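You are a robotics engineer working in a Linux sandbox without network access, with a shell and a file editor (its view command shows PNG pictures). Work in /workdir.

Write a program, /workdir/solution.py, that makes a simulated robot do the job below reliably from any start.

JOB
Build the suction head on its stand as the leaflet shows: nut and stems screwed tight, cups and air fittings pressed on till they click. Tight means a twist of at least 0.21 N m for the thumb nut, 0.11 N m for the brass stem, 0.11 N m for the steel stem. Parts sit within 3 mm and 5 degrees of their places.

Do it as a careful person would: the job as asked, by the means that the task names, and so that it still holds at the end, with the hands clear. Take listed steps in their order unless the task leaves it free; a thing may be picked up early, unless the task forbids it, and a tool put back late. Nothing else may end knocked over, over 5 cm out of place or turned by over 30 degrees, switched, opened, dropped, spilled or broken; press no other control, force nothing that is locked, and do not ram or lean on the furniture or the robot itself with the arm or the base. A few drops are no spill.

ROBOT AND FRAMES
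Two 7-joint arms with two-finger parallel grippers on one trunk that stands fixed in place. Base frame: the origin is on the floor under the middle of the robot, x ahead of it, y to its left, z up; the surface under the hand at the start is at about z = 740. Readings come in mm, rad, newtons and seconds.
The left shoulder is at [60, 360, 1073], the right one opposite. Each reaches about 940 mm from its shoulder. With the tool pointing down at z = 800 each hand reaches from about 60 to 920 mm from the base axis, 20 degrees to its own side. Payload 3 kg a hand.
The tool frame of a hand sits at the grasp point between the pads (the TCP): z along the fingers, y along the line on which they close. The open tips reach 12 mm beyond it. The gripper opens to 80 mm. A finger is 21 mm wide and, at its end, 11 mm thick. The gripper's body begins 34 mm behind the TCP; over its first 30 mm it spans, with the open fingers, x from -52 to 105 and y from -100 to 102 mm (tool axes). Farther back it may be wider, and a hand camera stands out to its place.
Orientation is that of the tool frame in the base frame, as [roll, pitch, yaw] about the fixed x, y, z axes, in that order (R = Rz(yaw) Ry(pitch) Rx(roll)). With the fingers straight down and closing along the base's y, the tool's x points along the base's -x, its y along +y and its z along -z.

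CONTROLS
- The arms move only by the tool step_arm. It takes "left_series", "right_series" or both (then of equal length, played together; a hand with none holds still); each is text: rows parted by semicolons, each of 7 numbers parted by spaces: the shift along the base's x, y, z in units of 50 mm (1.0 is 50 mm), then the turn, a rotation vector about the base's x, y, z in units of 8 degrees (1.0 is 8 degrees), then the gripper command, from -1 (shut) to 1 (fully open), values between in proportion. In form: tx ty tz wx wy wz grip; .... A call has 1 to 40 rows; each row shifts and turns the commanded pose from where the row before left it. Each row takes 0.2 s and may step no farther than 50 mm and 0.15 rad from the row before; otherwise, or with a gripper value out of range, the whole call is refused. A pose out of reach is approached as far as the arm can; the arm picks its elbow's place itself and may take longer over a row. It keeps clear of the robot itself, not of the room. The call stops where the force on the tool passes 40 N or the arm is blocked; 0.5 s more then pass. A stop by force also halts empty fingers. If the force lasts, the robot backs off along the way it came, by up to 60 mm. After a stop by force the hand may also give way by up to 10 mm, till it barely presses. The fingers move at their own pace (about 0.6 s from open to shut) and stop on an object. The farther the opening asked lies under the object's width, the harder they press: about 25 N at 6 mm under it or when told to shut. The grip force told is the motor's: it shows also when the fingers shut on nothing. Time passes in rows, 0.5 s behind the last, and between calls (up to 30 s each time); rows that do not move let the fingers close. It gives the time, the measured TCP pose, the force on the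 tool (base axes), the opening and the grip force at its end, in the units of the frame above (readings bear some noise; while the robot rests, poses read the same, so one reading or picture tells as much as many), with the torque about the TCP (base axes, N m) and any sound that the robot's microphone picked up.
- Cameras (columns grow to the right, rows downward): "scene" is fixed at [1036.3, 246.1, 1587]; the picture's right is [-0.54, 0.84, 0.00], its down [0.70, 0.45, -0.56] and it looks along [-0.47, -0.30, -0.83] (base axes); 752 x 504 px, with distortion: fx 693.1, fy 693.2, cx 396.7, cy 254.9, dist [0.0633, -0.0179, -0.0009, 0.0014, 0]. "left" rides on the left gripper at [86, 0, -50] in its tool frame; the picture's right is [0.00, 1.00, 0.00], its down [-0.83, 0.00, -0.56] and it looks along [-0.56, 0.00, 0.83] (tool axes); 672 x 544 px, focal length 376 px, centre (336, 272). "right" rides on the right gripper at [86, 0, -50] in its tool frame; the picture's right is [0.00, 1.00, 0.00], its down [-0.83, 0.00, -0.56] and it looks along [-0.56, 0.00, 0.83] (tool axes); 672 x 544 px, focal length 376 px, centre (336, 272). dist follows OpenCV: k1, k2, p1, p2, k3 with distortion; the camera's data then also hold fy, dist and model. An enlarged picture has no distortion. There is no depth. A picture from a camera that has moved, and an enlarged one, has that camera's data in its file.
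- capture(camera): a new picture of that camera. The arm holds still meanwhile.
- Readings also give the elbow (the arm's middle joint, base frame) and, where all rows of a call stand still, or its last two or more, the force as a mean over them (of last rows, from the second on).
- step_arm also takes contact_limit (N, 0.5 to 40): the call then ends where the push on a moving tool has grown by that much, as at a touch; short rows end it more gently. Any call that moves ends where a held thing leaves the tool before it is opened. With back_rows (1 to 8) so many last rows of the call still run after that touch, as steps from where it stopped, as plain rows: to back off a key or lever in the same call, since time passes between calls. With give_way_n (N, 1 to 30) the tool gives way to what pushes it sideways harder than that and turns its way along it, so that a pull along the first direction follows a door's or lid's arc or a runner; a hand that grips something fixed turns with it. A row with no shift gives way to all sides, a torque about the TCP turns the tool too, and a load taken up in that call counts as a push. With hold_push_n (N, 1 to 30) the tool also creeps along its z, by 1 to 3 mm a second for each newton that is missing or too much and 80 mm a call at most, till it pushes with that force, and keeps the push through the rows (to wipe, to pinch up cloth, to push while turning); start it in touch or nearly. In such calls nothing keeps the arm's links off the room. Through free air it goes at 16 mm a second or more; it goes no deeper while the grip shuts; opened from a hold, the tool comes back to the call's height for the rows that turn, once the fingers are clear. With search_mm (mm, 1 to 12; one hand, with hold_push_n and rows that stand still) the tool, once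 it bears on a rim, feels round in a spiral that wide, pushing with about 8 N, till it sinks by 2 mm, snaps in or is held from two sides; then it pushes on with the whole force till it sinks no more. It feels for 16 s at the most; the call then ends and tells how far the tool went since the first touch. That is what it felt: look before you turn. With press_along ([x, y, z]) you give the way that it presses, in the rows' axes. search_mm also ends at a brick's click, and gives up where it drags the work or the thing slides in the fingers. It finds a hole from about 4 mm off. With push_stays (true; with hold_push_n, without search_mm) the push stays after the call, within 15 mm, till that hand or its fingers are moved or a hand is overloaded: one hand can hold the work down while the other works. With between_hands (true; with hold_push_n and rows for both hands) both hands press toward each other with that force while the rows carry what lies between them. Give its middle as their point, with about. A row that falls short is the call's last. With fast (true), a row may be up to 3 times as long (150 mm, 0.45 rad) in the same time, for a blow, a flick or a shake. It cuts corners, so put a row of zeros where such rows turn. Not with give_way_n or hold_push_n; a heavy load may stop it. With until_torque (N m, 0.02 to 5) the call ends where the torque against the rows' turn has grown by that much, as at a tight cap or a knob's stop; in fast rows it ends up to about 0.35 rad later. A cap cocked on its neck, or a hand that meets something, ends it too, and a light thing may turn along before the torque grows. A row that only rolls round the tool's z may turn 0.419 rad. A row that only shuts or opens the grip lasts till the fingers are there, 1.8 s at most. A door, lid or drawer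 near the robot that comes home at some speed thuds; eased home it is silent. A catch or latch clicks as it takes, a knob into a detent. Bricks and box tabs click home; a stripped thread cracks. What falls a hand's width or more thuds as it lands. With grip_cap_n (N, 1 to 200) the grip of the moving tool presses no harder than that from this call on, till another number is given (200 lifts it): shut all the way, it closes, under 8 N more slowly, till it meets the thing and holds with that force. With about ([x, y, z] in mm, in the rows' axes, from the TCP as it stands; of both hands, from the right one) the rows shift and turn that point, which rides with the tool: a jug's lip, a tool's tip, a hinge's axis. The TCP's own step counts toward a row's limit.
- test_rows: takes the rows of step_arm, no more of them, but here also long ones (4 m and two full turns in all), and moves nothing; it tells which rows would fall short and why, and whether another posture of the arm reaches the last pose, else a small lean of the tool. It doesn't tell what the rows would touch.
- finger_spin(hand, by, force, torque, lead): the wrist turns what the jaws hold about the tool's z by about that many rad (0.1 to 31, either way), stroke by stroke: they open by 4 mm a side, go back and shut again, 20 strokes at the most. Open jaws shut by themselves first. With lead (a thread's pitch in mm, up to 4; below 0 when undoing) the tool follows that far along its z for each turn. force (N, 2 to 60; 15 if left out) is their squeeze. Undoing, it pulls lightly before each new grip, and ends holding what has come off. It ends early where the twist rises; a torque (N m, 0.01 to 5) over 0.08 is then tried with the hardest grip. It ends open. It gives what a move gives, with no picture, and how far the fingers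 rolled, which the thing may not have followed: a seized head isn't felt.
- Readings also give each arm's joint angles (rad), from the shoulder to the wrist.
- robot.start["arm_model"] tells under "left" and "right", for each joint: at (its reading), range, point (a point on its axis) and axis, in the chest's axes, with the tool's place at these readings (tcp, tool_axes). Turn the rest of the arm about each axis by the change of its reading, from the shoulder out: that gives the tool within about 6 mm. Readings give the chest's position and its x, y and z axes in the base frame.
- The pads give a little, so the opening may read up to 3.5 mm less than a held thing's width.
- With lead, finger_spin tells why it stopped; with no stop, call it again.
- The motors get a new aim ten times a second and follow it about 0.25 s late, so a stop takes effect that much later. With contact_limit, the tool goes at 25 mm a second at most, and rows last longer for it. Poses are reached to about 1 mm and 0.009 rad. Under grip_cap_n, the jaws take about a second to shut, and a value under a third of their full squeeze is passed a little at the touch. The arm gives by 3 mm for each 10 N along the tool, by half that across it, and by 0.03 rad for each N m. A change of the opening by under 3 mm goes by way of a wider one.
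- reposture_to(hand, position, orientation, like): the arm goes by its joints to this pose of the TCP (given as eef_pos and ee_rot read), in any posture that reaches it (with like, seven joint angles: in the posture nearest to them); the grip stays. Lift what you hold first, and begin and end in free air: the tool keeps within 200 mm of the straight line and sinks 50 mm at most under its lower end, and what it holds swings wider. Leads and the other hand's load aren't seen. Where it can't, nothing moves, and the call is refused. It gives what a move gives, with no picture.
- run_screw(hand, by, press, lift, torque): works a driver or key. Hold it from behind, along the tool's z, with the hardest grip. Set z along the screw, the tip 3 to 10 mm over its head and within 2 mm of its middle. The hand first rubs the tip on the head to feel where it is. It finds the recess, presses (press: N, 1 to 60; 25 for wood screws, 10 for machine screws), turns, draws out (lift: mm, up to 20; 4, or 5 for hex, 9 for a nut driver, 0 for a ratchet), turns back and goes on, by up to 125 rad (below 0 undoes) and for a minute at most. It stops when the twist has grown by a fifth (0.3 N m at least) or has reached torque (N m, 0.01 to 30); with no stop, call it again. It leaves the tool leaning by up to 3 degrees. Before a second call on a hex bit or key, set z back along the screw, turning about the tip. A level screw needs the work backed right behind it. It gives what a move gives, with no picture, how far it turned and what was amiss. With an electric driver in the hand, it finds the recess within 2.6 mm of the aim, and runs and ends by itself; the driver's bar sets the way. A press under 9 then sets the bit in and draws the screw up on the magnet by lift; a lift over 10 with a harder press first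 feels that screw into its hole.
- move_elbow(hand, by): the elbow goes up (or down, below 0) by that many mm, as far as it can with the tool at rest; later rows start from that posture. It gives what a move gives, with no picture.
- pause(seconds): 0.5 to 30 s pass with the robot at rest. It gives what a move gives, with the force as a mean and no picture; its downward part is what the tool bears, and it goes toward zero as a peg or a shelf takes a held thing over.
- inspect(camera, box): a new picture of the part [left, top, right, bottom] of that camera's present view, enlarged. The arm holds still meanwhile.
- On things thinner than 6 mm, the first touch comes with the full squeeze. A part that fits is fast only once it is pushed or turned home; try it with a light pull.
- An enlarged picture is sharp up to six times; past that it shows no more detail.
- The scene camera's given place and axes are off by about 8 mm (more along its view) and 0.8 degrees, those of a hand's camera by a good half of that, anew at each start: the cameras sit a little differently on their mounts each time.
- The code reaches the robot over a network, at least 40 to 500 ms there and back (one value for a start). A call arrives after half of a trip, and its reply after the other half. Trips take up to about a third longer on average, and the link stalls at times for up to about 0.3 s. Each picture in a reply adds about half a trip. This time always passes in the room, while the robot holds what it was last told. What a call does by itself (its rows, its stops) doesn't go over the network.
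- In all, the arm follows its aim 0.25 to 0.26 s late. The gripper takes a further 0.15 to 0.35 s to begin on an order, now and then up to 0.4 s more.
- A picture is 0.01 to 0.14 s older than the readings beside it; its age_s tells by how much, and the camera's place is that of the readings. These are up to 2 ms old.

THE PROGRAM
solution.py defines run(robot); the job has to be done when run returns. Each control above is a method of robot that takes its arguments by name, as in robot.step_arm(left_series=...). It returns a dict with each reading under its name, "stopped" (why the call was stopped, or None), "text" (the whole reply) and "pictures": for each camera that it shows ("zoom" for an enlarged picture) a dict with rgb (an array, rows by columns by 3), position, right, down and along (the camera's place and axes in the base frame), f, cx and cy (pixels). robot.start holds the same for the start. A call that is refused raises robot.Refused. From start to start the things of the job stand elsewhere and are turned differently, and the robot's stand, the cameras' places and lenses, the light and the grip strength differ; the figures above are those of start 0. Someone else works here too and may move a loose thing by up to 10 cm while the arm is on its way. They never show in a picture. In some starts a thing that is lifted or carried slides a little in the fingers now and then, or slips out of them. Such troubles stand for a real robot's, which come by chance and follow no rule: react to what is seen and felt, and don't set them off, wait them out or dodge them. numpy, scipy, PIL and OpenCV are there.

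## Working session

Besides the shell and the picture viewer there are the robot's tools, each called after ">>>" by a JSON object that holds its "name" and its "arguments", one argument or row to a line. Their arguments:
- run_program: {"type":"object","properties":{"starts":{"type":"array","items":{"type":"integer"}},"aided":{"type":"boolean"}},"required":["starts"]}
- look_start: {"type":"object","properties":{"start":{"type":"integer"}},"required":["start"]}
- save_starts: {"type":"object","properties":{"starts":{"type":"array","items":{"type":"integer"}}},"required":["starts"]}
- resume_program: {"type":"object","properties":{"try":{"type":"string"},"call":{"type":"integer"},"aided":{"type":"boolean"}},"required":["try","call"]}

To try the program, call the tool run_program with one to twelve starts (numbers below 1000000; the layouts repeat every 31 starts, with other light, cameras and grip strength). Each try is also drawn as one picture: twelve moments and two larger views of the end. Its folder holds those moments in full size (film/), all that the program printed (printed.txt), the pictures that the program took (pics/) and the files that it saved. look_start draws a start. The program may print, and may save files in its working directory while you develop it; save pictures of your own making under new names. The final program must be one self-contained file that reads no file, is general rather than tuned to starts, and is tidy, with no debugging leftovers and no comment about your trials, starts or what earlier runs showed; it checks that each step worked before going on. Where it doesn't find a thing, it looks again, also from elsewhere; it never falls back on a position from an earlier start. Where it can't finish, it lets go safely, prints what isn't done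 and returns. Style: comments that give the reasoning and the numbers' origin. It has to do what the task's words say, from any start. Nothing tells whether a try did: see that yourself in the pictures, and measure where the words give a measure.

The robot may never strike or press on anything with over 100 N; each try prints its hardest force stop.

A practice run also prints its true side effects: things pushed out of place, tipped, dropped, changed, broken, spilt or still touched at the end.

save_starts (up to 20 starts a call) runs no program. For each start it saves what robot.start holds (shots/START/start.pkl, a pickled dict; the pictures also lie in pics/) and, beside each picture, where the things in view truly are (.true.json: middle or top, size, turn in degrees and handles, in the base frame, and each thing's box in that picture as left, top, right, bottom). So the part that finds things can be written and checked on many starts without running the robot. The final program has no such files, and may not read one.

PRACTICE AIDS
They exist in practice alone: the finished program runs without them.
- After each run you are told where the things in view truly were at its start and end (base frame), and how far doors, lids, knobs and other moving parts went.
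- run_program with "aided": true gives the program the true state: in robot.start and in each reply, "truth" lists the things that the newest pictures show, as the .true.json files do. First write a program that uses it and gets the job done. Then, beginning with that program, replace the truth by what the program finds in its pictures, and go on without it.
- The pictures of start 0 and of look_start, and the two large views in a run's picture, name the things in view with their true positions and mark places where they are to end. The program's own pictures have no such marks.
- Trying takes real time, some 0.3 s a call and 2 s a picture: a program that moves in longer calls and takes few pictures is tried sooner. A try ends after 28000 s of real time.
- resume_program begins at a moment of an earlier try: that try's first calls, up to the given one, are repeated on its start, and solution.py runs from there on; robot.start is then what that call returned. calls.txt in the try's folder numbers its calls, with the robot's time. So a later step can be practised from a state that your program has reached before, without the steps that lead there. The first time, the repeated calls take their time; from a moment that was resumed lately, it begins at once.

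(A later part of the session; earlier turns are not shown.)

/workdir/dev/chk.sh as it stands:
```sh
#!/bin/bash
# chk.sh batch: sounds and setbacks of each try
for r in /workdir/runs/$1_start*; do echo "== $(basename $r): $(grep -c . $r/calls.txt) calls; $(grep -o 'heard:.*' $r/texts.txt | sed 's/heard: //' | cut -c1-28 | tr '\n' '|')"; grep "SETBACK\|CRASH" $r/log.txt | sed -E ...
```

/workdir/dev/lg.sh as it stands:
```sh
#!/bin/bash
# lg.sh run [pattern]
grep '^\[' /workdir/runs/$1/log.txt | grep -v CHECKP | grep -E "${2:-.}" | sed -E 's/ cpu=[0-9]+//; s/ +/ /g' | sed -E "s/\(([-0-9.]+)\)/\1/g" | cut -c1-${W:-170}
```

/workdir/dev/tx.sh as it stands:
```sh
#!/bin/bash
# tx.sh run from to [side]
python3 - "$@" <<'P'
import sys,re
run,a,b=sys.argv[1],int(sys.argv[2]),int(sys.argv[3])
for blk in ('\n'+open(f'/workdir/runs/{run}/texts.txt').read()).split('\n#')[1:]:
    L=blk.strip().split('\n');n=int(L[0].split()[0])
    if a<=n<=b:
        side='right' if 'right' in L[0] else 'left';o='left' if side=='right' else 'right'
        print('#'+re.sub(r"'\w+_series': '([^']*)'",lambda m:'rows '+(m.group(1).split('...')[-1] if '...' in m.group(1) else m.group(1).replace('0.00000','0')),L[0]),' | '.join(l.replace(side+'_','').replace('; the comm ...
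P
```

>>> {"name": "run_program", "arguments": {
  "starts": [237,246,240,213,216,187,189,190,191,195,199,200]
}}

```text
start 237: the program ran to its end; ended at 1238 s after 435 calls; force stops 0; side effects: none; picture: runs/044_start237/film.png
truly, at the start (base frame, mm): tool flange middle [752.0, 39.0, 772.0], turned -73.0 degrees; spacer middle [845.0, -75.0, 747.0], turned 37.0 degrees; tool arm middle [735.0, -202.0, 745.0], turned -170.0 degrees; thick washer middle [854.0, 54.0, 744.0], turned -137.0 degrees; brass stem middle [622.0, -103.0, 770.0], turned 123.0 degrees; suction cup middle [607.0, 62.0, 753.0], turned -85.0 degrees; steel stem middle [520.0, -4.0, 780.0], turned 102.0 degrees; suction cup middle [516.0, -146.0, 753.0], turned -65.0 degrees; air fitting middle [420.0, -230.0, 754.0], turned 155.0 degrees; air fitting middle [510.0, 39.0, 764.0], turned -114.0 degrees; thumb nut middle [535.0, -183.0, 749.0], turned 173.0 degrees; leaflet middle [566.0, -399.0, 873.0], turned -172.0 degrees; seal carton middle [875.0, -425.0, 755.0], turned -178.0 degrees; seal carton middle [872.0, -482.0, 755.0], turned 177.0 degrees
truly, at the end (base frame, mm): tool flange middle [635.0, 0.0, 802.0], turned -1.0 degrees; spacer middle [635.0, 0.0, 795.0], turned -2.0 degrees; tool arm middle [559.0, -1.0, 807.0], turned -180.0 degrees; thick washer middle [635.0, -1.0, 816.0], turned -8.0 degrees; brass stem middle [545.0, -1.0, 834.0], turned 54.0 degrees; suction cup middle [545.0, -1.0, 869.0], turned 125.0 degrees; steel stem middle [469.0, -1.0, 834.0], turned 37.0 degrees; suction cup middle [469.0, -1.0, 869.0], turned -155.0 degrees; air fitting middle [583.0, -1.0, 819.0], turned -98.0 degrees; air fitting middle [507.0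, -1.0, 819.0], turned -121.0 degrees; thumb nut middle [635.0, 0.0, 829.0], turned 165.0 degrees; leaflet middle [566.0, -399.0, 873.0], turned -172.0 degrees
The suction head is built.

start 246: the program ran to its end; ended at 1526 s after 499 calls; force stops 1, the hardest at 40 N; side effects: none; picture: runs/044_start246/film.png
truly, at the start (base frame, mm): tool flange middle [847.0, -151.0, 772.0], turned 30.0 degrees; spacer middle [878.0, 56.0, 747.0], turned -55.0 degrees; tool arm middle [671.0, -59.0, 745.0], turned -146.0 degrees; thick washer middle [359.0, 66.0, 744.0], turned -93.0 degrees; brass stem middle [495.0, 26.0, 780.0], turned 153.0 degrees; suction cup middle [684.0, -12.0, 760.0], turned 126.0 degrees; steel stem middle [510.0, 120.0, 770.0], turned 116.0 degrees; suction cup middle [616.0, -131.0, 749.0], turned 30.0 degrees; air fitting middle [416.0, 126.0, 754.0], turned -158.0 degrees; air fitting middle [529.0, -170.0, 754.0], turned -29.0 degrees; thumb nut middle [607.0, 121.0, 749.0], turned 111.0 degrees; leaflet middle [565.0, -340.0, 873.0], turned -170.0 degrees
truly, at the end (base frame, mm): tool flange middle [635.0, 50.0, 802.0], turned -1.0 degrees; spacer middle [636.0, 49.0, 795.0], turned 0.0 degrees; tool arm middle [559.0, 50.0, 807.0], turned 180.0 degrees; thick washer middle [635.0, 50.0, 816.0], turned -113.0 degrees; brass stem middle [546.0, 50.0, 834.0], turned -41.0 degrees; suction cup middle [546.0, 50.0, 869.0], turned 22.0 degrees; steel stem middle [470.0, 50.0, 834.0], turned 124.0 degrees; suction cup middle [470.0, 50.0, 869.0], turned 86.0 degrees; air fitting middle [584.0, 50.0, 819.0], turned 98.0 degrees; air fitting middle [508.0, 50.0, 819.0], turned -148.0 degrees; thumb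 nut middle [635.0, 50.0, 829.0], turned 96.0 degrees; leaflet middle [565.0, -340.0, 873.0], turned -170.0 degrees
The suction head is built.

start 240: the program ran to its end; ended at 1117 s after 368 calls; force stops 0; side effects: none; picture: runs/044_start240/film.png
truly, at the start (base frame, mm): tool flange middle [674.0, 302.0, 772.0], turned -131.0 degrees; spacer middle [787.0, 284.0, 747.0], turned 177.0 degrees; tool arm middle [807.0, 178.0, 745.0], turned -135.0 degrees; thick washer middle [522.0, 185.0, 744.0], turned -163.0 degrees; brass stem middle [447.0, 152.0, 751.0], turned 45.0 degrees; suction cup middle [806.0, 74.0, 753.0], turned -172.0 degrees; steel stem middle [552.0, -219.0, 770.0], turned 85.0 degrees; suction cup middle [520.0, 189.0, 757.0], turned 46.0 degrees; air fitting middle [578.0, 42.0, 754.0], turned -11.0 degrees; air fitting middle [668.0, -49.0, 754.0], turned -92.0 degrees; thumb nut middle [708.0, 224.0, 749.0], turned -134.0 degrees; leaflet middle [815.0, -169.0, 873.0], turned -128.0 degrees
truly, at the end (base frame, mm): tool flange middle [590.0, 166.0, 802.0], turned -136.0 degrees; spacer middle [591.0, 166.0, 795.0], turned 42.0 degrees; tool arm middle [537.0, 112.0, 807.0], turned -135.0 degrees; thick washer middle [591.0, 166.0, 816.0], turned 137.0 degrees; brass stem middle [527.0, 102.0, 834.0], turned 64.0 degrees; suction cup middle [527.0, 102.0, 869.0], turned -66.0 degrees; steel stem middle [474.0, 48.0, 834.0], turned 120.0 degrees; suction cup middle [474.0, 48.0, 869.0], turned 82.0 degrees; air fitting middle [501.0, 75.0, 819.0], turned 153.0 degrees; air fitting middle [554.0, 129.0, 819.0], turned 28.0 degrees; thumb nut middle [590.0, 166.0, 829.0], turned 176.0 degrees
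The suction head is built.

start 213: the program ran to its end; ended at 941 s after 307 calls; force stops 0; side effects: none; picture: runs/044_start213/film.png
truly, at the start (base frame, mm): tool flange middle [811.0, 64.0, 772.0], turned -165.0 degrees; spacer middle [854.0, -104.0, 747.0], turned 63.0 degrees; tool arm middle [593.0, -209.0, 745.0], turned -165.0 degrees; thick washer middle [783.0, -152.0, 744.0], turned 99.0 degrees; brass stem middle [722.0, -135.0, 770.0], turned -27.0 degrees; suction cup middle [427.0, -112.0, 769.0], turned -140.0 degrees; steel stem middle [354.0, -18.0, 770.0], turned 70.0 degrees; suction cup middle [748.0, -5.0, 753.0], turned 0.0 degrees; air fitting middle [374.0, 23.0, 754.0], turned -3.0 degrees; air fitting middle [608.0, -39.0, 764.0], turned -2.0 degrees; thumb nut middle [762.0, -68.0, 749.0], turned -167.0 degrees; leaflet middle [562.0, -376.0, 873.0], turned 179.0 degrees; seal carton middle [875.0, -425.0, 755.0], turned -178.0 degrees
truly, at the end (base frame, mm): tool flange middle [635.0, 0.0, 802.0], turned -1.0 degrees; spacer middle [635.0, 0.0, 795.0], turned -1.0 degrees; tool arm middle [559.0, 0.0, 807.0], turned 180.0 degrees; thick washer middle [635.0, 0.0, 816.0], turned 159.0 degrees; brass stem middle [545.0, 0.0, 834.0], turned -3.0 degrees; suction cup middle [545.0, 0.0, 869.0], turned -139.0 degrees; steel stem middle [469.0, 1.0, 834.0], turned 108.0 degrees; suction cup middle [469.0, 1.0, 869.0], turned 45.0 degrees; air fitting middle [583.0, 0.0, 819.0], turned -108.0 degrees; air fitting middle [507.0, 0.0, 819.0], turned 30.0 degrees; thumb nut middle [635.0, 0.0, 829.0], turned -178.0 degrees; leaflet middle [562.0, -376.0, 873.0], turned 179.0 degrees
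The suction head is built.

start 216: the program ran to its end; ended at 1209 s after 395 calls; force stops 0; side effects: none; picture: runs/044_start216/film.png
truly, at the start (base frame, mm): tool flange middle [897.0, 84.0, 772.0], turned 42.0 degrees; spacer middle [722.0, 125.0, 747.0], turned -69.0 degrees; tool arm middle [729.0, -156.0, 745.0], turned -177.0 degrees; thick washer middle [650.0, 130.0, 744.0], turned -121.0 degrees; brass stem middle [660.0, -89.0, 770.0], turned -41.0 degrees; suction cup middle [772.0, 124.0, 753.0], turned 177.0 degrees; steel stem middle [601.0, -61.0, 770.0], turned -102.0 degrees; suction cup middle [568.0, 51.0, 763.0], turned -35.0 degrees; air fitting middle [392.0, 114.0, 754.0], turned -59.0 degrees; air fitting middle [593.0, 122.0, 754.0], turned 30.0 degrees; thumb nut middle [829.0, -28.0, 749.0], turned 90.0 degrees; leaflet middle [613.0, -351.0, 873.0], turned 171.0 degrees
truly, at the end (base frame, mm): tool flange middle [685.0, 50.0, 802.0], turned 179.0 degrees; spacer middle [686.0, 50.0, 795.0], turned -2.0 degrees; tool arm middle [609.0, 51.0, 807.0], turned 180.0 degrees; thick washer middle [685.0, 51.0, 816.0], turned -98.0 degrees; brass stem middle [595.0, 51.0, 834.0], turned -10.0 degrees; suction cup middle [595.0, 51.0, 869.0], turned -168.0 degrees; steel stem middle [519.0, 51.0, 834.0], turned -88.0 degrees; suction cup middle [519.0, 51.0, 869.0], turned 23.0 degrees; air fitting middle [633.0, 50.0, 819.0], turned 16.0 degrees; air fitting middle [557.0, 51.0, 819.0], turned -120.0 degrees; thumb nut middle [685.0, 50.0, 829.0], turned -118.0 degrees; leaflet middle [613.0, -351.0, 873.0], turned 171.0 degrees
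The suction head is built.

start 187: the program ran to its end; ended at 1059 s after 356 calls; force stops 0; side effects: none; picture: runs/044_start187/film.png
truly, at the start (base frame, mm): tool flange middle [883.0, 70.0, 772.0], turned 130.0 degrees; spacer middle [797.0, 71.0, 747.0], turned -89.0 degrees; tool arm middle [811.0, -84.0, 745.0], turned 20.0 degrees; thick washer middle [627.0, -46.0, 744.0], turned -150.0 degrees; brass stem middle [604.0, 58.0, 780.0], turned 81.0 degrees; suction cup middle [634.0, -165.0, 753.0], turned 11.0 degrees; steel stem middle [557.0, 27.0, 780.0], turned -50.0 degrees; suction cup middle [491.0, -79.0, 769.0], turned 43.0 degrees; air fitting middle [395.0, -178.0, 754.0], turned 14.0 degrees; air fitting middle [358.0, 130.0, 754.0], turned 96.0 degrees; thumb nut middle [550.0, 127.0, 749.0], turned -2.0 degrees; leaflet middle [603.0, -352.0, 873.0], turned -169.0 degrees
truly, at the end (base frame, mm): tool flange middle [685.0, 50.0, 802.0], turned 179.0 degrees; spacer middle [686.0, 50.0, 795.0], turned -2.0 degrees; tool arm middle [609.0, 50.0, 807.0], turned 180.0 degrees; thick washer middle [686.0, 50.0, 816.0], turned -150.0 degrees; brass stem middle [596.0, 50.0, 834.0], turned -9.0 degrees; suction cup middle [596.0, 50.0, 869.0], turned 26.0 degrees; steel stem middle [520.0, 51.0, 834.0], turned 108.0 degrees; suction cup middle [520.0, 51.0, 869.0], turned 58.0 degrees; air fitting middle [634.0, 50.0, 819.0], turned 120.0 degrees; air fitting middle [558.0, 51.0, 819.0], turned 96.0 degrees; thumb nut middle [685.0, 50.0, 829.0], turned -26.0 degrees; leaflet middle [603.0, -352.0, 873.0], turned -169.0 degrees
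The suction head is built.

start 189: the program ran to its end; ended at 1050 s after 349 calls; force stops 0; side effects: none; picture: runs/044_start189/film.png
truly, at the start (base frame, mm): tool flange middle [708.0, -50.0, 772.0], turned 19.0 degrees; spacer middle [722.0, 125.0, 747.0], turned 153.0 degrees; tool arm middle [766.0, -134.0, 745.0], turned 179.0 degrees; thick washer middle [779.0, 41.0, 744.0], turned 3.0 degrees; brass stem middle [345.0, -106.0, 770.0], turned -17.0 degrees; suction cup middle [464.0, -172.0, 753.0], turned 169.0 degrees; steel stem middle [445.0, 110.0, 770.0], turned 107.0 degrees; suction cup middle [615.0, -138.0, 753.0], turned -72.0 degrees; air fitting middle [617.0, -26.0, 754.0], turned 94.0 degrees; air fitting middle [379.0, -191.0, 754.0], turned -18.0 degrees; thumb nut middle [854.0, -40.0, 749.0], turned -154.0 degrees; leaflet middle [566.0, -320.0, 873.0], turned 178.0 degrees
truly, at the end (base frame, mm): tool flange middle [685.0, 50.0, 802.0], turned 0.0 degrees; spacer middle [685.0, 49.0, 795.0], turned 179.0 degrees; tool arm middle [609.0, 49.0, 807.0], turned -180.0 degrees; thick washer middle [685.0, 50.0, 816.0], turned 93.0 degrees; brass stem middle [596.0, 49.0, 834.0], turned 15.0 degrees; suction cup middle [596.0, 49.0, 869.0], turned 168.0 degrees; steel stem middle [520.0, 49.0, 834.0], turned 112.0 degrees; suction cup middle [520.0, 49.0, 869.0], turned -58.0 degrees; air fitting middle [634.0, 49.0, 819.0], turned -160.0 degrees; air fitting middle [558.0, 49.0, 819.0], turned 102.0 degrees; thumb nut middle [685.0, 50.0, 829.0], turned 63.0 degrees; leaflet middle [566.0, -320.0, 873.0], turned 178.0 degrees
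The suction head is built.

start 190: the program ran to its end; ended at 1134 s after 332 calls; force stops 0; side effects: none; picture: runs/044_start190/film.png
truly, at the start (base frame, mm): tool flange middle [776.0, 47.0, 772.0], turned -125.0 degrees; spacer middle [883.0, 60.0, 747.0], turned -105.0 degrees; tool arm middle [819.0, -158.0, 745.0], turned -12.0 degrees; thick washer middle [602.0, 140.0, 744.0], turned -7.0 degrees; brass stem middle [520.0, 44.0, 780.0], turned 61.0 degrees; suction cup middle [681.0, -85.0, 753.0], turned 122.0 degrees; steel stem middle [628.0, -186.0, 770.0], turned 47.0 degrees; suction cup middle [297.0, -60.0, 753.0], turned 161.0 degrees; air fitting middle [603.0, -56.0, 754.0], turned 17.0 degrees; air fitting middle [555.0, -73.0, 754.0], turned 0.0 degrees; thumb nut middle [694.0, 116.0, 749.0], turned 47.0 degrees; leaflet middle [535.0, -353.0, 873.0], turned 178.0 degrees
truly, at the end (base frame, mm): tool flange middle [635.0, 50.0, 802.0], turned -1.0 degrees; spacer middle [635.0, 49.0, 795.0], turned -2.0 degrees; tool arm middle [558.0, 49.0, 807.0], turned -180.0 degrees; thick washer middle [634.0, 50.0, 816.0], turned -7.0 degrees; brass stem middle [545.0, 49.0, 834.0], turned -148.0 degrees; suction cup middle [545.0, 49.0, 869.0], turned 122.0 degrees; steel stem middle [469.0, 49.0, 834.0], turned 67.0 degrees; suction cup middle [469.0, 49.0, 869.0], turned -124.0 degrees; air fitting middle [583.0, 49.0, 819.0], turned 93.0 degrees; air fitting middle [507.0, 49.0, 819.0], turned -75.0 degrees; thumb nut middle [635.0, 50.0, 829.0], turned 6.0 degrees; leaflet middle [535.0, -353.0, 873.0], turned 178.0 degrees
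The suction head is built.

start 191: the program ran to its end; ended at 897 s after 307 calls; force stops 0; side effects: none; picture: runs/044_start191/film.png
truly, at the start (base frame, mm): tool flange middle [507.0, 186.0, 772.0], turned -19.0 degrees; spacer middle [808.0, 194.0, 747.0], turned 125.0 degrees; tool arm middle [690.0, -52.0, 745.0], turned -136.0 degrees; thick washer middle [536.0, 22.0, 744.0], turned 151.0 degrees; brass stem middle [875.0, 175.0, 770.0], turned 96.0 degrees; suction cup middle [603.0, 257.0, 753.0], turned 24.0 degrees; steel stem middle [622.0, 43.0, 770.0], turned -57.0 degrees; suction cup middle [636.0, -44.0, 753.0], turned -89.0 degrees; air fitting middle [423.0, -30.0, 754.0], turned -3.0 degrees; air fitting middle [394.0, -68.0, 754.0], turned -30.0 degrees; thumb nut middle [696.0, 79.0, 749.0], turned 96.0 degrees; leaflet middle [788.0, -182.0, 873.0], turned -132.0 degrees
truly, at the end (base frame, mm): tool flange middle [591.0, 167.0, 802.0], turned 44.0 degrees; spacer middle [591.0, 167.0, 795.0], turned -136.0 degrees; tool arm middle [537.0, 112.0, 807.0], turned -135.0 degrees; thick washer middle [591.0, 167.0, 816.0], turned 143.0 degrees; brass stem middle [527.0, 103.0, 834.0], turned 170.0 degrees; suction cup middle [527.0, 103.0, 869.0], turned 23.0 degrees; steel stem middle [473.0, 49.0, 834.0], turned -53.0 degrees; suction cup middle [473.0, 49.0, 869.0], turned -28.0 degrees; air fitting middle [500.0, 76.0, 819.0], turned 57.0 degrees; air fitting middle [554.0, 130.0, 819.0], turned 105.0 degrees; thumb nut middle [591.0, 167.0, 829.0], turned 90.0 degrees
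The suction head is built.

start 195: the program ran to its end; ended at 1014 s after 470 calls; force stops 0; side effects: none; picture: runs/044_start195/film.png
truly, at the start (base frame, mm): tool flange middle [875.0, -33.0, 772.0], turned -24.0 degrees; spacer middle [765.0, -115.0, 747.0], turned 161.0 degrees; tool arm middle [659.0, -207.0, 745.0], turned -172.0 degrees; thick washer middle [759.0, -28.0, 744.0], turned -94.0 degrees; brass stem middle [596.0, -82.0, 770.0], turned -81.0 degrees; suction cup middle [582.0, -149.0, 753.0], turned 93.0 degrees; steel stem middle [443.0, 15.0, 780.0], turned -157.0 degrees; suction cup middle [370.0, -165.0, 769.0], turned 37.0 degrees; air fitting middle [456.0, 79.0, 754.0], turned 177.0 degrees; air fitting middle [325.0, -298.0, 754.0], turned -88.0 degrees; thumb nut middle [740.0, 36.0, 749.0], turned -114.0 degrees; leaflet middle [578.0, -412.0, 873.0], turned 166.0 degrees
truly, at the end (base frame, mm): tool flange middle [635.0, 0.0, 802.0], turned -180.0 degrees; spacer middle [636.0, 0.0, 795.0], turned 0.0 degrees; tool arm middle [559.0, -1.0, 807.0], turned 180.0 degrees; thick washer middle [636.0, -1.0, 816.0], turned -66.0 degrees; brass stem middle [596.0, -82.0, 770.0], turned -81.0 degrees; suction cup middle [582.0, -149.0, 753.0], turned 93.0 degrees; steel stem middle [360.0, 20.0, 770.0], turned 173.0 degrees; suction cup middle [370.0, -165.0, 769.0], turned 37.0 degrees; air fitting middle [456.0, 79.0, 754.0], turned 177.0 degrees; air fitting middle [325.0, -298.0, 754.0], turned -88.0 degrees; thumb nut middle [1649.0, -587.0, 754.0], turned -37.0 degrees; leaflet middle [578.0, -412.0, 873.0], turned 166.0 degrees
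Giving up: the thumb nut is nowhere to be seen.
Not done: thumb nut, brass stem, steel stem, black cup, orange cup, inner air fitting, outer air fitting

start 199: the program ran to its end; ended at 1088 s after 346 calls; force stops 0; side effects: none; picture: runs/044_start199/film.png
truly, at the start (base frame, mm): tool flange middle [791.0, 293.0, 772.0], turned -51.0 degrees; spacer middle [691.0, 344.0, 747.0], turned 141.0 degrees; tool arm middle [781.0, 67.0, 745.0], turned -146.0 degrees; thick washer middle [672.0, -33.0, 744.0], turned 105.0 degrees; brass stem middle [527.0, 80.0, 780.0], turned 49.0 degrees; suction cup middle [627.0, 56.0, 753.0], turned -123.0 degrees; steel stem middle [443.0, 39.0, 780.0], turned -71.0 degrees; suction cup middle [832.0, 80.0, 763.0], turned 135.0 degrees; air fitting middle [585.0, -196.0, 754.0], turned 66.0 degrees; air fitting middle [445.0, -16.0, 754.0], turned 72.0 degrees; thumb nut middle [657.0, 257.0, 749.0], turned -166.0 degrees; leaflet middle [802.0, -171.0, 873.0], turned -138.0 degrees
truly, at the end (base frame, mm): tool flange middle [591.0, 167.0, 802.0], turned 44.0 degrees; spacer middle [590.0, 167.0, 795.0], turned -136.0 degrees; tool arm middle [537.0, 112.0, 807.0], turned -135.0 degrees; thick washer middle [591.0, 166.0, 816.0], turned 121.0 degrees; brass stem middle [527.0, 103.0, 834.0], turned 124.0 degrees; suction cup middle [527.0, 103.0, 869.0], turned 144.0 degrees; steel stem middle [473.0, 49.0, 834.0], turned -34.0 degrees; suction cup middle [473.0, 49.0, 869.0], turned -119.0 degrees; air fitting middle [554.0, 130.0, 819.0], turned -69.0 degrees; air fitting middle [500.0, 76.0, 819.0], turned 131.0 degrees; thumb nut middle [591.0, 167.0, 829.0], turned -171.0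 degrees
The suction head is built.

start 200: the program ran to its end; ended at 1033 s after 359 calls; force stops 0; side effects: none; picture: runs/044_start200/film.png
truly, at the start (base frame, mm): tool flange middle [920.0, -162.0, 772.0], turned -83.0 degrees; spacer middle [809.0, -261.0, 747.0], turned -105.0 degrees; tool arm middle [709.0, -208.0, 745.0], turned -92.0 degrees; thick washer middle [543.0, -290.0, 744.0], turned -134.0 degrees; brass stem middle [670.0, -54.0, 780.0], turned -159.0 degrees; suction cup middle [716.0, -218.0, 763.0], turned 78.0 degrees; steel stem middle [446.0, -38.0, 770.0], turned 174.0 degrees; suction cup middle [423.0, -258.0, 753.0], turned 97.0 degrees; air fitting middle [480.0, -281.0, 754.0], turned 141.0 degrees; air fitting middle [570.0, -75.0, 764.0], turned 5.0 degrees; thumb nut middle [784.0, 31.0, 749.0], turned -17.0 degrees; leaflet middle [662.0, -458.0, 873.0], turned -179.0 degrees
truly, at the end (base frame, mm): tool flange middle [735.0, -50.0, 802.0], turned 179.0 degrees; spacer middle [734.0, -51.0, 795.0], turned 178.0 degrees; tool arm middle [658.0, -50.0, 807.0], turned 180.0 degrees; thick washer middle [735.0, -50.0, 816.0], turned -127.0 degrees; brass stem middle [645.0, -50.0, 834.0], turned -115.0 degrees; suction cup middle [645.0, -50.0, 869.0], turned 92.0 degrees; steel stem middle [569.0, -50.0, 834.0], turned 166.0 degrees; suction cup middle [569.0, -50.0, 869.0], turned 112.0 degrees; air fitting middle [683.0, -50.0, 819.0], turned 81.0 degrees; air fitting middle [607.0, -50.0, 819.0], turned -160.0 degrees; thumb nut middle [735.0, -50.0, 829.0], turned -145.0 degrees; leaflet middle [662.0, -458.0, 873.0], turned -179.0 degrees
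The suction head is built.
```

```bash
cd /workdir; dev/chk.sh 044 12; W=170 dev/lg.sh 044_start195 | sed -n '/plan thumb nut/,$p' | head -24
```

```text
== 044_start187: 356 calls; snap|snap|snap|snap|
[80] the hand met something beside the brass stem;
== 044_start189: 349 calls; snap|snap|snap|snap|
[125] there is no free way for the right hand;[262] the black cup doesn't click;[263] the left hand is caught;
== 044_start190: 332 calls; snap|snap|snap|snap|
[153] the thumb nut isn't where it should be;
== 044_start191: 307 calls; snap|snap|snap|snap|

== 044_start195: 470 calls; 
[77] the tool flange doesn't go in;[185] the thumb nut has slipped;[230] the thumb nut has slipped;[349] the thumb nut is nowhere to be seen;[469] the thumb nut is nowhere to be seen;
== 044_start199: 346 calls; snap|snap|snap|snap|
[251] the black cup isn't where it should be;
== 044_start200: 359 calls; snap|snap|snap|snap|

== 044_start213: 307 calls; snap|snap|snap|snap|

== 044_start216: 395 calls; snap|snap|snap|snap|
[57] the tool flange doesn't go in;[67] the hand met something beside the tool flange;[244] the hand met something beside the brass stem;
== 044_start237: 435 calls; snap|snap|snap|snap|pop|snap|
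[114] the tool arm has slid in the fingers;[118] there is no free way for the right hand;[121] there is no free way for the right hand;[124] there is no free way for the right hand;[127] there is no free way for the right hand;[344] the outer air fitting has slipped;[394] the inner air fitting isn't where it should be;[411] the inner air fitting has come loose again;
== 044_start240: 368 calls; snap|snap|snap|snap|
[151] the washer has slipped;
== 044_start246: 499 calls; snap|snap|snap|snap|
[69] the tool flange isn't where it should be;[116] the left hand is caught;[117] the left hand is caught;[127] the black cup isn't where it should be;[198] the fingers didn't close on the tool arm as they should;[243] the washer has slid in the fingers;[246] the washer has slipped;
[175 t=378] plan thumb nut ('right', 0.0, ([ 0., 0., -1.]), 0, ([ 0. , 0. , 19.5]), (43.2, ([ 0., 0., 50.])), (43.2, ([ 0., 0., 50.])))
[177 t=381] sight thumb nut [ 0.09 -0.14 0. ] 0.000 0.901 0.599
[180 t=387] width 28.800 29.200 [0.47 0.03 0.03] 200
[182 t=390] hold thumb nut 0.000 [ 0. -0. 0.67] 0.000 0.842 0.527 28.900
[182 t=390] hold thumb nut -1.500 [ 0. -0. 0.68] 0.000 0.842 0.528 28.900
[185 t=395] SETBACK the thumb nut has slipped
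[191 t=406] at seat? thumb nut [-3.06 -0.57 -0.24] -0.000 0.338 0.061
[197 t=415] search thumb nut 0.000 None None
[213 t=442] search thumb nut 0.626 [806.57 22.73 758.5 ] 3.126
[214 t=446] elbow [ 0.35 0.63 0.3 1.13 -0.34 1.22 -2.46] False None
[220 t=456] examined thumb nut [ 0.17 -0.02 0.18] 3.126 3.126 0.624 0.620
[220 t=456] aside thumb nut 24 None
[220 t=456] aside thumb nut 24 None
[220 t=456] aside thumb nut 0 None
[220 t=456] aside thumb nut 24 None
[220 t=456] aside thumb nut 24 ('left', 8.99, ([0.81, 0. , 0.59]), ([ 3. , 0. , -0.8]), ([ 721.58, -149.58, 759.13]), 1.87, 0.0, (43.2, ([ 0., 0., 50.])))
[222 t=468] sight thumb nut [0.41 0.11 0. ] 0.000 0.708 0.575
[225 t=474] width 29.300 29.200 [ 0.33 0.3 -0.05] 5
[226 t=475] width 28.600 29.200 [ 0.33 0.2 -0.05] 200
[230 t=484] SETBACK the thumb nut has slipped
[236 t=494] search thumb nut 0.000 None None
[251 t=508] search thumb nut 0.000 None None
[257 t=542] search thumb nut 0.000 None None
[263 t=553] search thumb nut 0.000 None None
```

```bash
cd /workdir; dev/tx.sh 044_start195 181 185 | cut -c1-330; dev/tx.sh 044_start195 226 231 | cut -c1-330; ls runs/044_start195/film; for r in runs/03[6-9]_* runs/04*; do grep -H "has slipped\|has slid" $r/log.txt; done | sed -E 's#runs/##; s#/log.txt:\[([0-9]+) t=[0-9]+ cpu=[0-9]+\] SETBACK the# \1#' | tr '\n' ';' | fold -w 220
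```

```text
#181 step_arm {rows x6, 'contact_limit': 15} time_s: 389.8 | eef_pos: [738.7, 35.1, 809.1] | ee_rot: [3.14, -0.002, -2.098] | contact_force: [0.8, 0.5, -0.1] | gripper_width: 28.9 | finger_force: 28.2
#182 inspect {'camera': 'right', 'box': [187, 263, 514, 527]} 
#183 step_arm {rows x6} time_s: 392.3 | eef_pos: [634.8, -0.6, 888.3] | ee_rot: [-3.138, 0.0, -1.834] | contact_force: [0.0, 0.2, 0.1] | gripper_width: 0.1 | finger_force: 21.6 | stopped in row 6 (right hand): the held thing left the tool
#184 pause {'seconds': 1.0} time_s: 393.9 | eef_pos: [538.3, 358.4, 1240.6] | ee_rot: [3.134, 0.002, 3.14] | contact_force: [-0.5, 0.7, -0.2] | mean force: [-0.31, 0.02, -0.07] | gripper_width: 79.7 | finger_force: 0.1
#185 step_arm {rows 0 0 0 0 0 0 -0.75000, 'grip_cap_n': 200} time_s: 395.4 | eef_pos: [635.0, -0.7, 888.2] | ee_rot: [-3.138, 0.0, -1.834] | contact_force: [0.2, 0.1, 0.3] | mean force: [0.16, -0.03, -0.19] | gripper_width: 10.3 | finger_force: 0.0
#226 step_arm {rows 0 0 0 0 0 0 -1.00000, 'grip_cap_n': 200} time_s: 475.2 | eef_pos: [807.5, 20.0, 759.4] | ee_rot: [3.133, -0.934, -1.564] | contact_force: [-0.2, 0.6, -1.0] | mean force: [0.03, -0.18, -0.02] | gripper_width: 28.6 | finger_force: 25.6
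#227 step_arm {rows .x6, 'contact_limit': 15} time_s: 477.9 | eef_pos: [807.1, 19.4, 809.9] | ee_rot: [3.133, -0.934, -1.564] | contact_force: [0.3, -0.1, -0.4] | gripper_width: 28.6 | finger_force: 26.0
#228 step_arm {rows x22} time_s: 481.8 | eef_pos: [745.0, -99.2, 835.3] | ee_rot: [-2.71, 0.192, 3.098] | contact_force: [-1.0, -1.9, -0.3] | gripper_width: 0.2 | finger_force: 19.9 | stopped in row 16 (left hand): the held thing left the tool
#229 pause {'seconds': 1.0} time_s: 483.3 | eef_pos: [746.2, -97.4, 835.6] | ee_rot: [-2.71, 0.19, 3.103] | contact_force: [-0.4, -0.4, 0.3] | mean force: [-0.05, 0.15, 0.04] | gripper_width: 0.2 | finger_force: 20.2
#230 step_arm {rows 0 0 0 0 0 0 -0.75000, 'grip_cap_n': 200} time_s: 484.5 | eef_pos: [746.2, -97.4, 835.6] | ee_rot: [-2.71, 0.19, 3.103] | contact_force: [0.5, -0.1, -0.9] | mean force: [-0.29, 0.33, -0.01] | gripper_width: 9.9 | finger_force: 0.0
#231 step_arm {rows x6} time_s: 486.3 | eef_pos: [658.9, -110.7, 923.1] | ee_rot: [-3.14, 0.152, -3.028] | contact_force: [0.5, -0.1, 0.2] | gripper_width: 80.2 | finger_force: 0.0
00_0s.png
01_29s.png
02_97s.png
03_129s.png
04_163s.png
05_222s.png
06_312s.png
07_394s.png
08_494s.png
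09_629s.png
10_887s.png
11_1014s.png
036_start48 83 brass stem has slid in the fingers;036_start49 349 outer air fitting has slid in the fingers;036_start50 54 spacer has slipped;036_start52 66 spacer has slipped;036_start52 91 spacer has slipped;036_start5
2 107 spacer has slipped;036_start52 274 brass stem has slid in the fingers;036_start58 87 outer air fitting has slipped;036_start59 287 outer air fitting has slid in the fingers;037_start82 111 tool arm has slid in the 
fingers;037_start83 54 spacer has slipped;037_start83 70 spacer has slipped;037_start88 124 washer has slipped;037_start88 142 washer has slid in the fingers;037_start91 246 tool arm has slid in the fingers;038_start100 
130 tool arm has slid in the fingers;038_start102 81 spacer has slipped;038_start119 99 tool arm has slipped;038_start91 203 tool arm has slipped;038_start91 228 tool arm has slid in the fingers;038_start95 35 washer has
 slid in the fingers;038_start95 123 tool arm has slipped;038_start95 163 washer has slipped;039_start126 35 washer has slid in the fingers;039_start128 69 spacer has slid in the fingers;039_start136 54 spacer has slippe
d;042_start141 206 brass stem has slipped;042_start147 315 washer has slipped;042_start153 69 spacer has slid in the fingers;042_start153 155 tool arm has slid in the fingers;043_start197 81 spacer has slipped;043_start2
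06 35 tool flange has slid in the fingers;043_start206 97 tool arm has slipped;043_start209 337 inner air fitting has slipped;044_start195 185 thumb nut has slipped;044_start195 230 thumb nut has slipped;044_start237 114
 tool arm has slid in the fingers;044_start237 344 outer air fitting has slipped;044_start240 151 washer has slipped;044_start246 243 washer has slid in the fingers;044_start246 246 washer has slipped;
```

```bash
cd /workdir; W=175 dev/lg.sh 044_start195 | sed -n '/plan tool flange/,/plan spacer/p' | head -30; echo; W=175 dev/lg.sh 044_start216 | sed -n '/plan tool flange/,/plan spacer/p' | grep -v "search [a-z]"| head -40
```

```text
[34 t=65] plan tool flange None
[34 t=65] aside tool flange 12 ('right', 5.54, ([-0.56, 0. , -0.83]), ([ 0. , 0. , 51.5]), ([360. , -28. , 740.17]), 0.0, 0.0, (21.8, ([ 0., 0., 50.])))
[47 t=103] calibrated right 0.809 [634.89 -0.1 739.57] -3.140 [-0.13 -0.1 0.19 0.26] [-4.74 -2.34 -3.05]
[49 t=114] sight tool flange [-0.02 0.02 -0. ] 0.000 0.863 0.529
[52 t=120] width 7.100 7.800 [ 0.19 -0.38 -0.56] 200
[54 t=122] hold tool flange 0.000 [ 0. -0. -0.56] -0.001 0.896 0.501 7.100
[54 t=122] hold tool flange -1.500 [0. 0. 0.06] -0.001 0.892 0.528 7.100
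[57 t=133] put down tool flange [-0.49 0.43 -1.27] [-0.1 0. 0.2] True
[60 t=138] sight tool flange [-0.22 -0.66 -0. ] 0.003 0.890 0.515
[60 t=138] plan tool flange ('right', 0.06, ([ 0., 0., -1.]), 0, ([ 0., 0., 38.]), (21.8, ([ 0., 0., 50.])), (21.8, ([ 0., 0., 50.])))
[62 t=142] sight tool flange [-0.14 -0.01 -0. ] -0.005 0.766 0.561
[65 t=147] width 7.100 7.800 [ 0.75 -0.56 -0.37] 200
[67 t=150] hold tool flange 0.000 [-0. 0. 0.05] -0.003 0.761 0.522 7.100
[69 t=154] hold tool flange 0.000 [0. 0. 0.09] -0.002 0.673 0.465 7.100
[69 t=154] hold tool flange -1.500 [0. 0. 0.16] -0.002 0.659 0.469 7.100
[71 t=159] lower tool flange [0.18 0.04 3.54] [-0.2 -0.7 -0.2] True
[72 t=163] wiggle [-0.22 -0.36 3.54] [0.3 1.1 2.6] None
[73 t=170] search [0.48 0.04 3.44] [0.04 0.26 6.69] stopped in row 5 (right hand): it sank and bears again, or is held from two sides; the commanded pose is now the measured o
[74 t=174] wiggle [ 0.48 -0.16 3.14] [0.9 0.2 0.4] None
[75 t=178] search [-0.92 -0.76 3.54] [-1.06 -0.65 6. ] stopped in row 5 (right hand): it sank and bears again, or is held from two sides; the commanded pose is now the measure
[76 t=182] wiggle [-0.62 -0.36 3.04] [-0.1 0.6 3.1] None
[77 t=199] search [ 0.58 -1.06 2.34] [-0.76 0.03 6.31] None
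[77 t=199] SETBACK the tool flange doesn't go in
[81 t=209] put down tool flange [0.16 0.07 3.64] [-0.4 0.7 0.4] True
[84 t=213] sight tool flange [-1.91 0.44 -0. ] -0.114 0.834 0.597
[84 t=213] plan tool flange ('right', 0.16, ([ 0., 0., -1.]), 0, ([ 0., 0., 38.]), (21.8, ([ 0., 0., 50.])), (21.8, ([ 0., 0., 50.])))
[86 t=216] sight tool flange [ 0.06 0.06 -0. ] 0.001 0.864 0.569
[89 t=222] width 7.300 7.800 [-0.21 0.34 0.33] 200
[91 t=224] hold tool flange 0.000 [-0. -0. 0.68] -0.003 0.742 0.502 7.300
[91 t=224] hold tool flange -1.500 [-0. -0. 0.72] -0.003 0.746 0.498 7.300

[28 t=34] plan tool flange None
[28 t=34] aside tool flange 12 ('left', 4.07, ([-0.56, 0. , -0.83]), ([ 3. , 0. , 38.4]), ([408. , 36. , 740.07]), 0.0, 0.0, (21.8, ([ 0., 0., 50.])))
[30 t=60] sight tool flange [-0. -0.43 -0. ] -0.002 0.827 0.568
[33 t=66] width 7.100 7.800 [-0.65 0.61 -2.08] 200
[35 t=68] hold tool flange 0.000 [-0. -0. 0.83] -0.019 0.324 0.302 7.100
[35 t=68] hold tool flange -1.500 [-0. -0. 1.57] -0.018 0.343 0.295 7.100
[38 t=81] put down tool flange [ 0.3 -0.66 -0.09] [ 0.5 -0.2 -0.3] True
[41 t=85] sight tool flange [ 0.71 -1.63 -0. ] -0.011 0.716 0.518
[41 t=85] plan tool flange ('left', 0.11, ([ 0., 0., -1.]), 0, ([ 0., 0., 38.]), (21.8, ([ 0., 0., 50.])), (21.8, ([ 0., 0., 50.])))
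[43 t=90] sight tool flange [ 0.03 0.55 -0. ] 0.011 0.707 0.495
[46 t=96] width 7.200 7.800 [ 1.26 0.34 -0.97] 200
[48 t=98] hold tool flange 0.000 [ 0. -0. -0.27] -0.010 0.698 0.485 7.200
[50 t=105] hold tool flange 0.000 [ 0. -0. -0.1] -0.006 0.726 0.493 7.200
[50 t=105] hold tool flange -1.500 [ 0. -0. -0.06] -0.008 0.751 0.492 7.200
[52 t=110] lower tool flange [-0. 0.41 7.33] [ 0. -0.2 -0.1] True
[53 t=127] search [1.3 3.51 7.53] [-0.24 -0.03 6.62] None
[54 t=130] wiggle [2.3 3.91 7.23] [-0.6 0.5 3.1] None
[55 t=148] search [0.8 3.01 7.23] [-0.25 0.01 6.56] None
[56 t=151] wiggle [0.2 3.81 7.53] [-0.7 -0.4 3. ] None
[57 t=168] search [-1.3 -2.19 7.23] [-0.11 0.15 6.66] None
[57 t=168] SETBACK the tool flange doesn't go in
[61 t=181] put down tool flange [-0.35 0.19 -0.47] [-0.5 0.2 0.6] True
[64 t=185] sight tool flange [ 0.42 1.16 -0. ] -0.034 0.692 0.488
[64 t=185] plan tool flange ('left', 0.11, ([ 0., 0., -1.]), 0, ([ 0., 0., 38.]), (21.8, ([ 0., 0., 50.])), (21.8, ([ 0., 0., 50.])))
[66 t=188] sight tool flange [ 0.07 0.06 -0. ] -0.074 0.707 0.500
[67 t=190] SETBACK the hand met something beside the tool flange
[83 t=206] plan tool flange ('left', 0.02, ([ 0., 0., -1.]), 0, ([ 0., 0., 38.]), (21.8, ([ 0., 0., 50.])), (21.8, ([ 0., 0., 50.])))
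[85 t=215] sight tool flange [-0.16 0.32 -0. ] 0.000 0.879 0.580
[88 t=220] width 6.900 7.800 [-0.65 -0.03 1.25] 200
[90 t=223] hold tool flange 0.000 [ 0. -0. -0.38] -0.000 0.790 0.568 6.900
[92 t=229] hold tool flange 0.000 [-0. -0. -0.07] 0.002 0.817 0.551 6.900
[94 t=233] lower tool flange [-0.64 0.08 -0.27] [-0.2 -0.8 2.1] False
[98 t=237] head [ 0.07 0.25 -0. ] 0.000 -0.000 0.900
[99 t=237] sight tool flange [ 0.07 0.23 -0. ] -0.001 0.849 0.505
[99 t=237] plan spacer ('left', 0.88, ([ 0., 0., -1.]), 0, ([ 0. , 0. , 14.5]), (65.8, ([ 0., 0., 61.])), (65.8, ([ 0., 0., 61.])))
```

```bash
cd /workdir; W=175 dev/lg.sh 044_start189 | sed -n '/^\[25[0-9]/,/^\[29[0-9]/p' | head -30; dev/tx.sh 044_start189 257 268 | cut -c1-300
```

```text
[250 t=837] width 31.900 33.800 [ 0.11 -0.53 0.23] 200
[252 t=840] hold black cup 0.000 [ 0. 0. -0.55] -0.000 0.578 0.558 31.900
[255 t=843] head [ 0.16 -0.3 -0. ] -0.005 -0.007 0.898
[256 t=843] hold black cup 0.000 [-0. 0. -0.34] -0.000 0.338 0.336 31.000
[256 t=843] hold black cup -1.500 [-0. 0. 1.1] -0.000 0.237 0.326 31.000
[258 t=849] lower black cup [-0.11 0.3 7.78] [ 0.6 -0.5 0.4] True
[259 t=864] search [ 6.49 1.3 -0.32] [-1.07 0.24 7.56] stopped in row 5 (left hand): it sank and bears again, or is held from two sides; the commanded pose is now the measured
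[260 t=865] press 12 [ 7.54 0.36 -0.53] [-2.3 1.5 10.53] 31.000 None False
[261 t=867] press 20 [ 8.47 -0.15 -0.73] [-2.19 1.59 18.36] 31.000 None False
[262 t=868] press 30 [ 9.34 -0.62 -1.03] [-3.54 1.92 28.41] 31.000 None False
[262 t=868] SETBACK the black cup doesn't click
[263 t=869] SETBACK the left hand is caught
[267 t=880] put down black cup [-0.86 -0.14 2.57] [ 0. -0.7 0.2] True
[270 t=884] sight black cup [ 6.59 3.42 -0. ] 0.000 0.918 0.600
[270 t=884] plan black cup ('left', 0.03, ([ 0., 0., -1.]), 0, ([ 0., 0., 25.]), (47.8, ([ 0., 0., 50.])), (47.8, ([ 0., 0., 50.])))
[272 t=886] sight black cup [-0.17 0.19 -0. ] -0.000 0.837 0.594
[275 t=892] width 32.000 33.800 [ 0.25 0.13 -0.34] 200
[277 t=895] hold black cup 0.000 [0. 0. 0.01] 0.000 0.511 0.530 32.000
[280 t=898] head [-0.19 -0.57 -0. ] -0.007 0.019 0.937
[281 t=898] hold black cup 0.000 [ 0. 0. -0.2] -0.000 0.449 0.517 32.000
[283 t=905] >> heard: snap
[283 t=905] lower black cup [-0.68 -0.36 -1.19] [-1.2 -0.7 1.3] False
[285 t=909] plan orange cup ('left', 0.0, ([ 0., 0., -1.]), 0, ([ 0., 0., 25.]), (37.8, ([ 0., 0., 50.])), (37.8, ([ 0., 0., 50.])))
[287 t=912] sight orange cup [-0.66 0.46 -0. ] -0.000 0.945 0.645
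[290 t=917] width 21.800 23.800 [ 0.33 0.47 -0.13] 200
#257 step_arm {rows x5, 'contact_limit': 6} time_s: 847.4 | eef_pos: [595.5, 48.4, 893.2] | ee_rot: [3.138, 0.006, 1.822] | contact_force: [-0.7, -0.6, 0.4] | gripper_width: 31.0 | finger_force: 39.0
#258 step_arm {rows x6, 'contact_limit': 5} time_s: 848.8 | eef_pos: [595.5, 49.9, 891.0] | ee_rot: [3.138, 0.006, 1.822] | contact_force: [0.6, -0.5, 0.4] | gripper_width: 31.0 | finger_force: 38.0 | stopped in row 4 (left hand): the force on the tool changed by as much as was asked
#259 step_arm {rows .x5, 'hold_push_n': 8, 'search_mm': 3, 'press_along': [0, 0, -1]} time_s: 863.5 | eef_pos: [602.1, 50.9, 882.9] | ee_rot: [3.138, 0.005, 1.817] | contact_force: [-0.2, -0.6, 2.1] | mean force: [-1.07, 0.24, 7.56] | gripper_width: 31.0 | finger_force: 38.1 | the left tool went sin
#260 step_arm {rows .x5, 'hold_push_n': 12, 'press_along': [0, 0, -1]} time_s: 865.2 | eef_pos: [602.8, 50.4, 882.7] | ee_rot: [3.136, 0.007, 1.817] | contact_force: [-1.7, 1.1, 11.8] | mean force: [-2.3, 1.5, 10.53] | gripper_width: 31.0 | finger_force: 38.1
#261 step_arm {rows .x5, 'hold_push_n': 20, 'press_along': [0, 0, -1]} time_s: 866.9 | eef_pos: [603.7, 49.9, 882.5] | ee_rot: [3.135, 0.008, 1.817] | contact_force: [-2.3, 1.9, 19.0] | mean force: [-2.19, 1.59, 18.36] | gripper_width: 31.0 | finger_force: 38.3
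#262 step_arm {rows .x5, 'hold_push_n': 30, 'press_along': [0, 0, -1]} time_s: 868.5 | eef_pos: [604.4, 49.5, 882.2] | ee_rot: [3.129, 0.012, 1.817] | contact_force: [-2.1, 1.8, 30.4] | mean force: [-3.54, 1.92, 28.41] | gripper_width: 31.0 | finger_force: 37.8
#263 step_arm {rows x6, 'contact_limit': 15} time_s: 869.3 | eef_pos: [605.2, 50.2, 879.4] | ee_rot: [3.131, 0.011, 1.818] | contact_force: [0.1, 0.2, 3.6] | gripper_width: 31.0 | finger_force: 38.1 | stopped in row 1 (left hand): the force on the tool changed by as much as was asked
#264 step_arm {rows .x6, 'contact_limit': 15} time_s: 872.5 | eef_pos: [592.8, 50.3, 920.5] | ee_rot: [3.138, 0.002, 1.819] | contact_force: [-0.5, -0.6, 0.6] | gripper_width: 31.0 | finger_force: 38.4
#265 step_arm {rows x13} time_s: 876.0 | eef_pos: [408.4, 51.9, 813.1] | ee_rot: [-3.138, 0.002, 2.089] | contact_force: [0.5, 0.1, 0.0] | gripper_width: 31.1 | finger_force: 37.7
#266 step_arm {rows x6, 'contact_limit': 6} time_s: 878.6 | eef_pos: [407.5, 51.2, 772.2] | ee_rot: [3.136, 0.005, 2.098] | contact_force: [0.0, 0.8, 0.0] | gripper_width: 31.1 | finger_force: 38.3
#267 step_arm {rows x7, 'contact_limit': 3} time_s: 880.0 | eef_pos: [407.4, 51.4, 768.8] | ee_rot: [3.138, 0.005, 2.098] | contact_force: [0.0, -0.7, 0.2] | gripper_width: 31.1 | finger_force: 37.8 | stopped in row 4 (left hand): the force on the tool changed by as much as was asked
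#268 step_arm {rows 0 0 0 0 0 0 0.19500, 'grip_cap_n': 200} time_s: 881.2 | eef_pos: [407.4, 51.4, 768.7] | ee_rot: [3.138, 0.005, 2.098] | contact_force: [-0.1, -0.8, 0.3] | mean force: [0.16, 0.19, -0.2] | gripper_width: 48.0 | finger_force: 0.1
```

```bash
cd /workdir && ls && wc -l src/*.py && cat build.sh && ls runs | tail -5
```

```text
build.sh
dev
mont.py
pics
runs
shots
solution.py
src
start0
v
    12 src/00_head.py
   349 src/10_geometry.py
   113 src/20_shapes.py
    83 src/25_parts.py
   158 src/30_vision.py
   178 src/35_search.py
    52 src/36_fixtures.py
   130 src/37_finder.py
   227 src/40_arm.py
   110 src/50_space.py
   364 src/55_bench.py
   280 src/60_grips.py
   352 src/70_hands.py
   231 src/80_job.py
  2639 total
#!/bin/bash
# usage: build.sh [extra dev files]
cd /workdir; cat src/*.py > dev/sol.py; cat dev/sol.py "$@" > solution.py
python3 dev/names.py solution.py
044_start213
044_start216
044_start237
044_start240
044_start246
```

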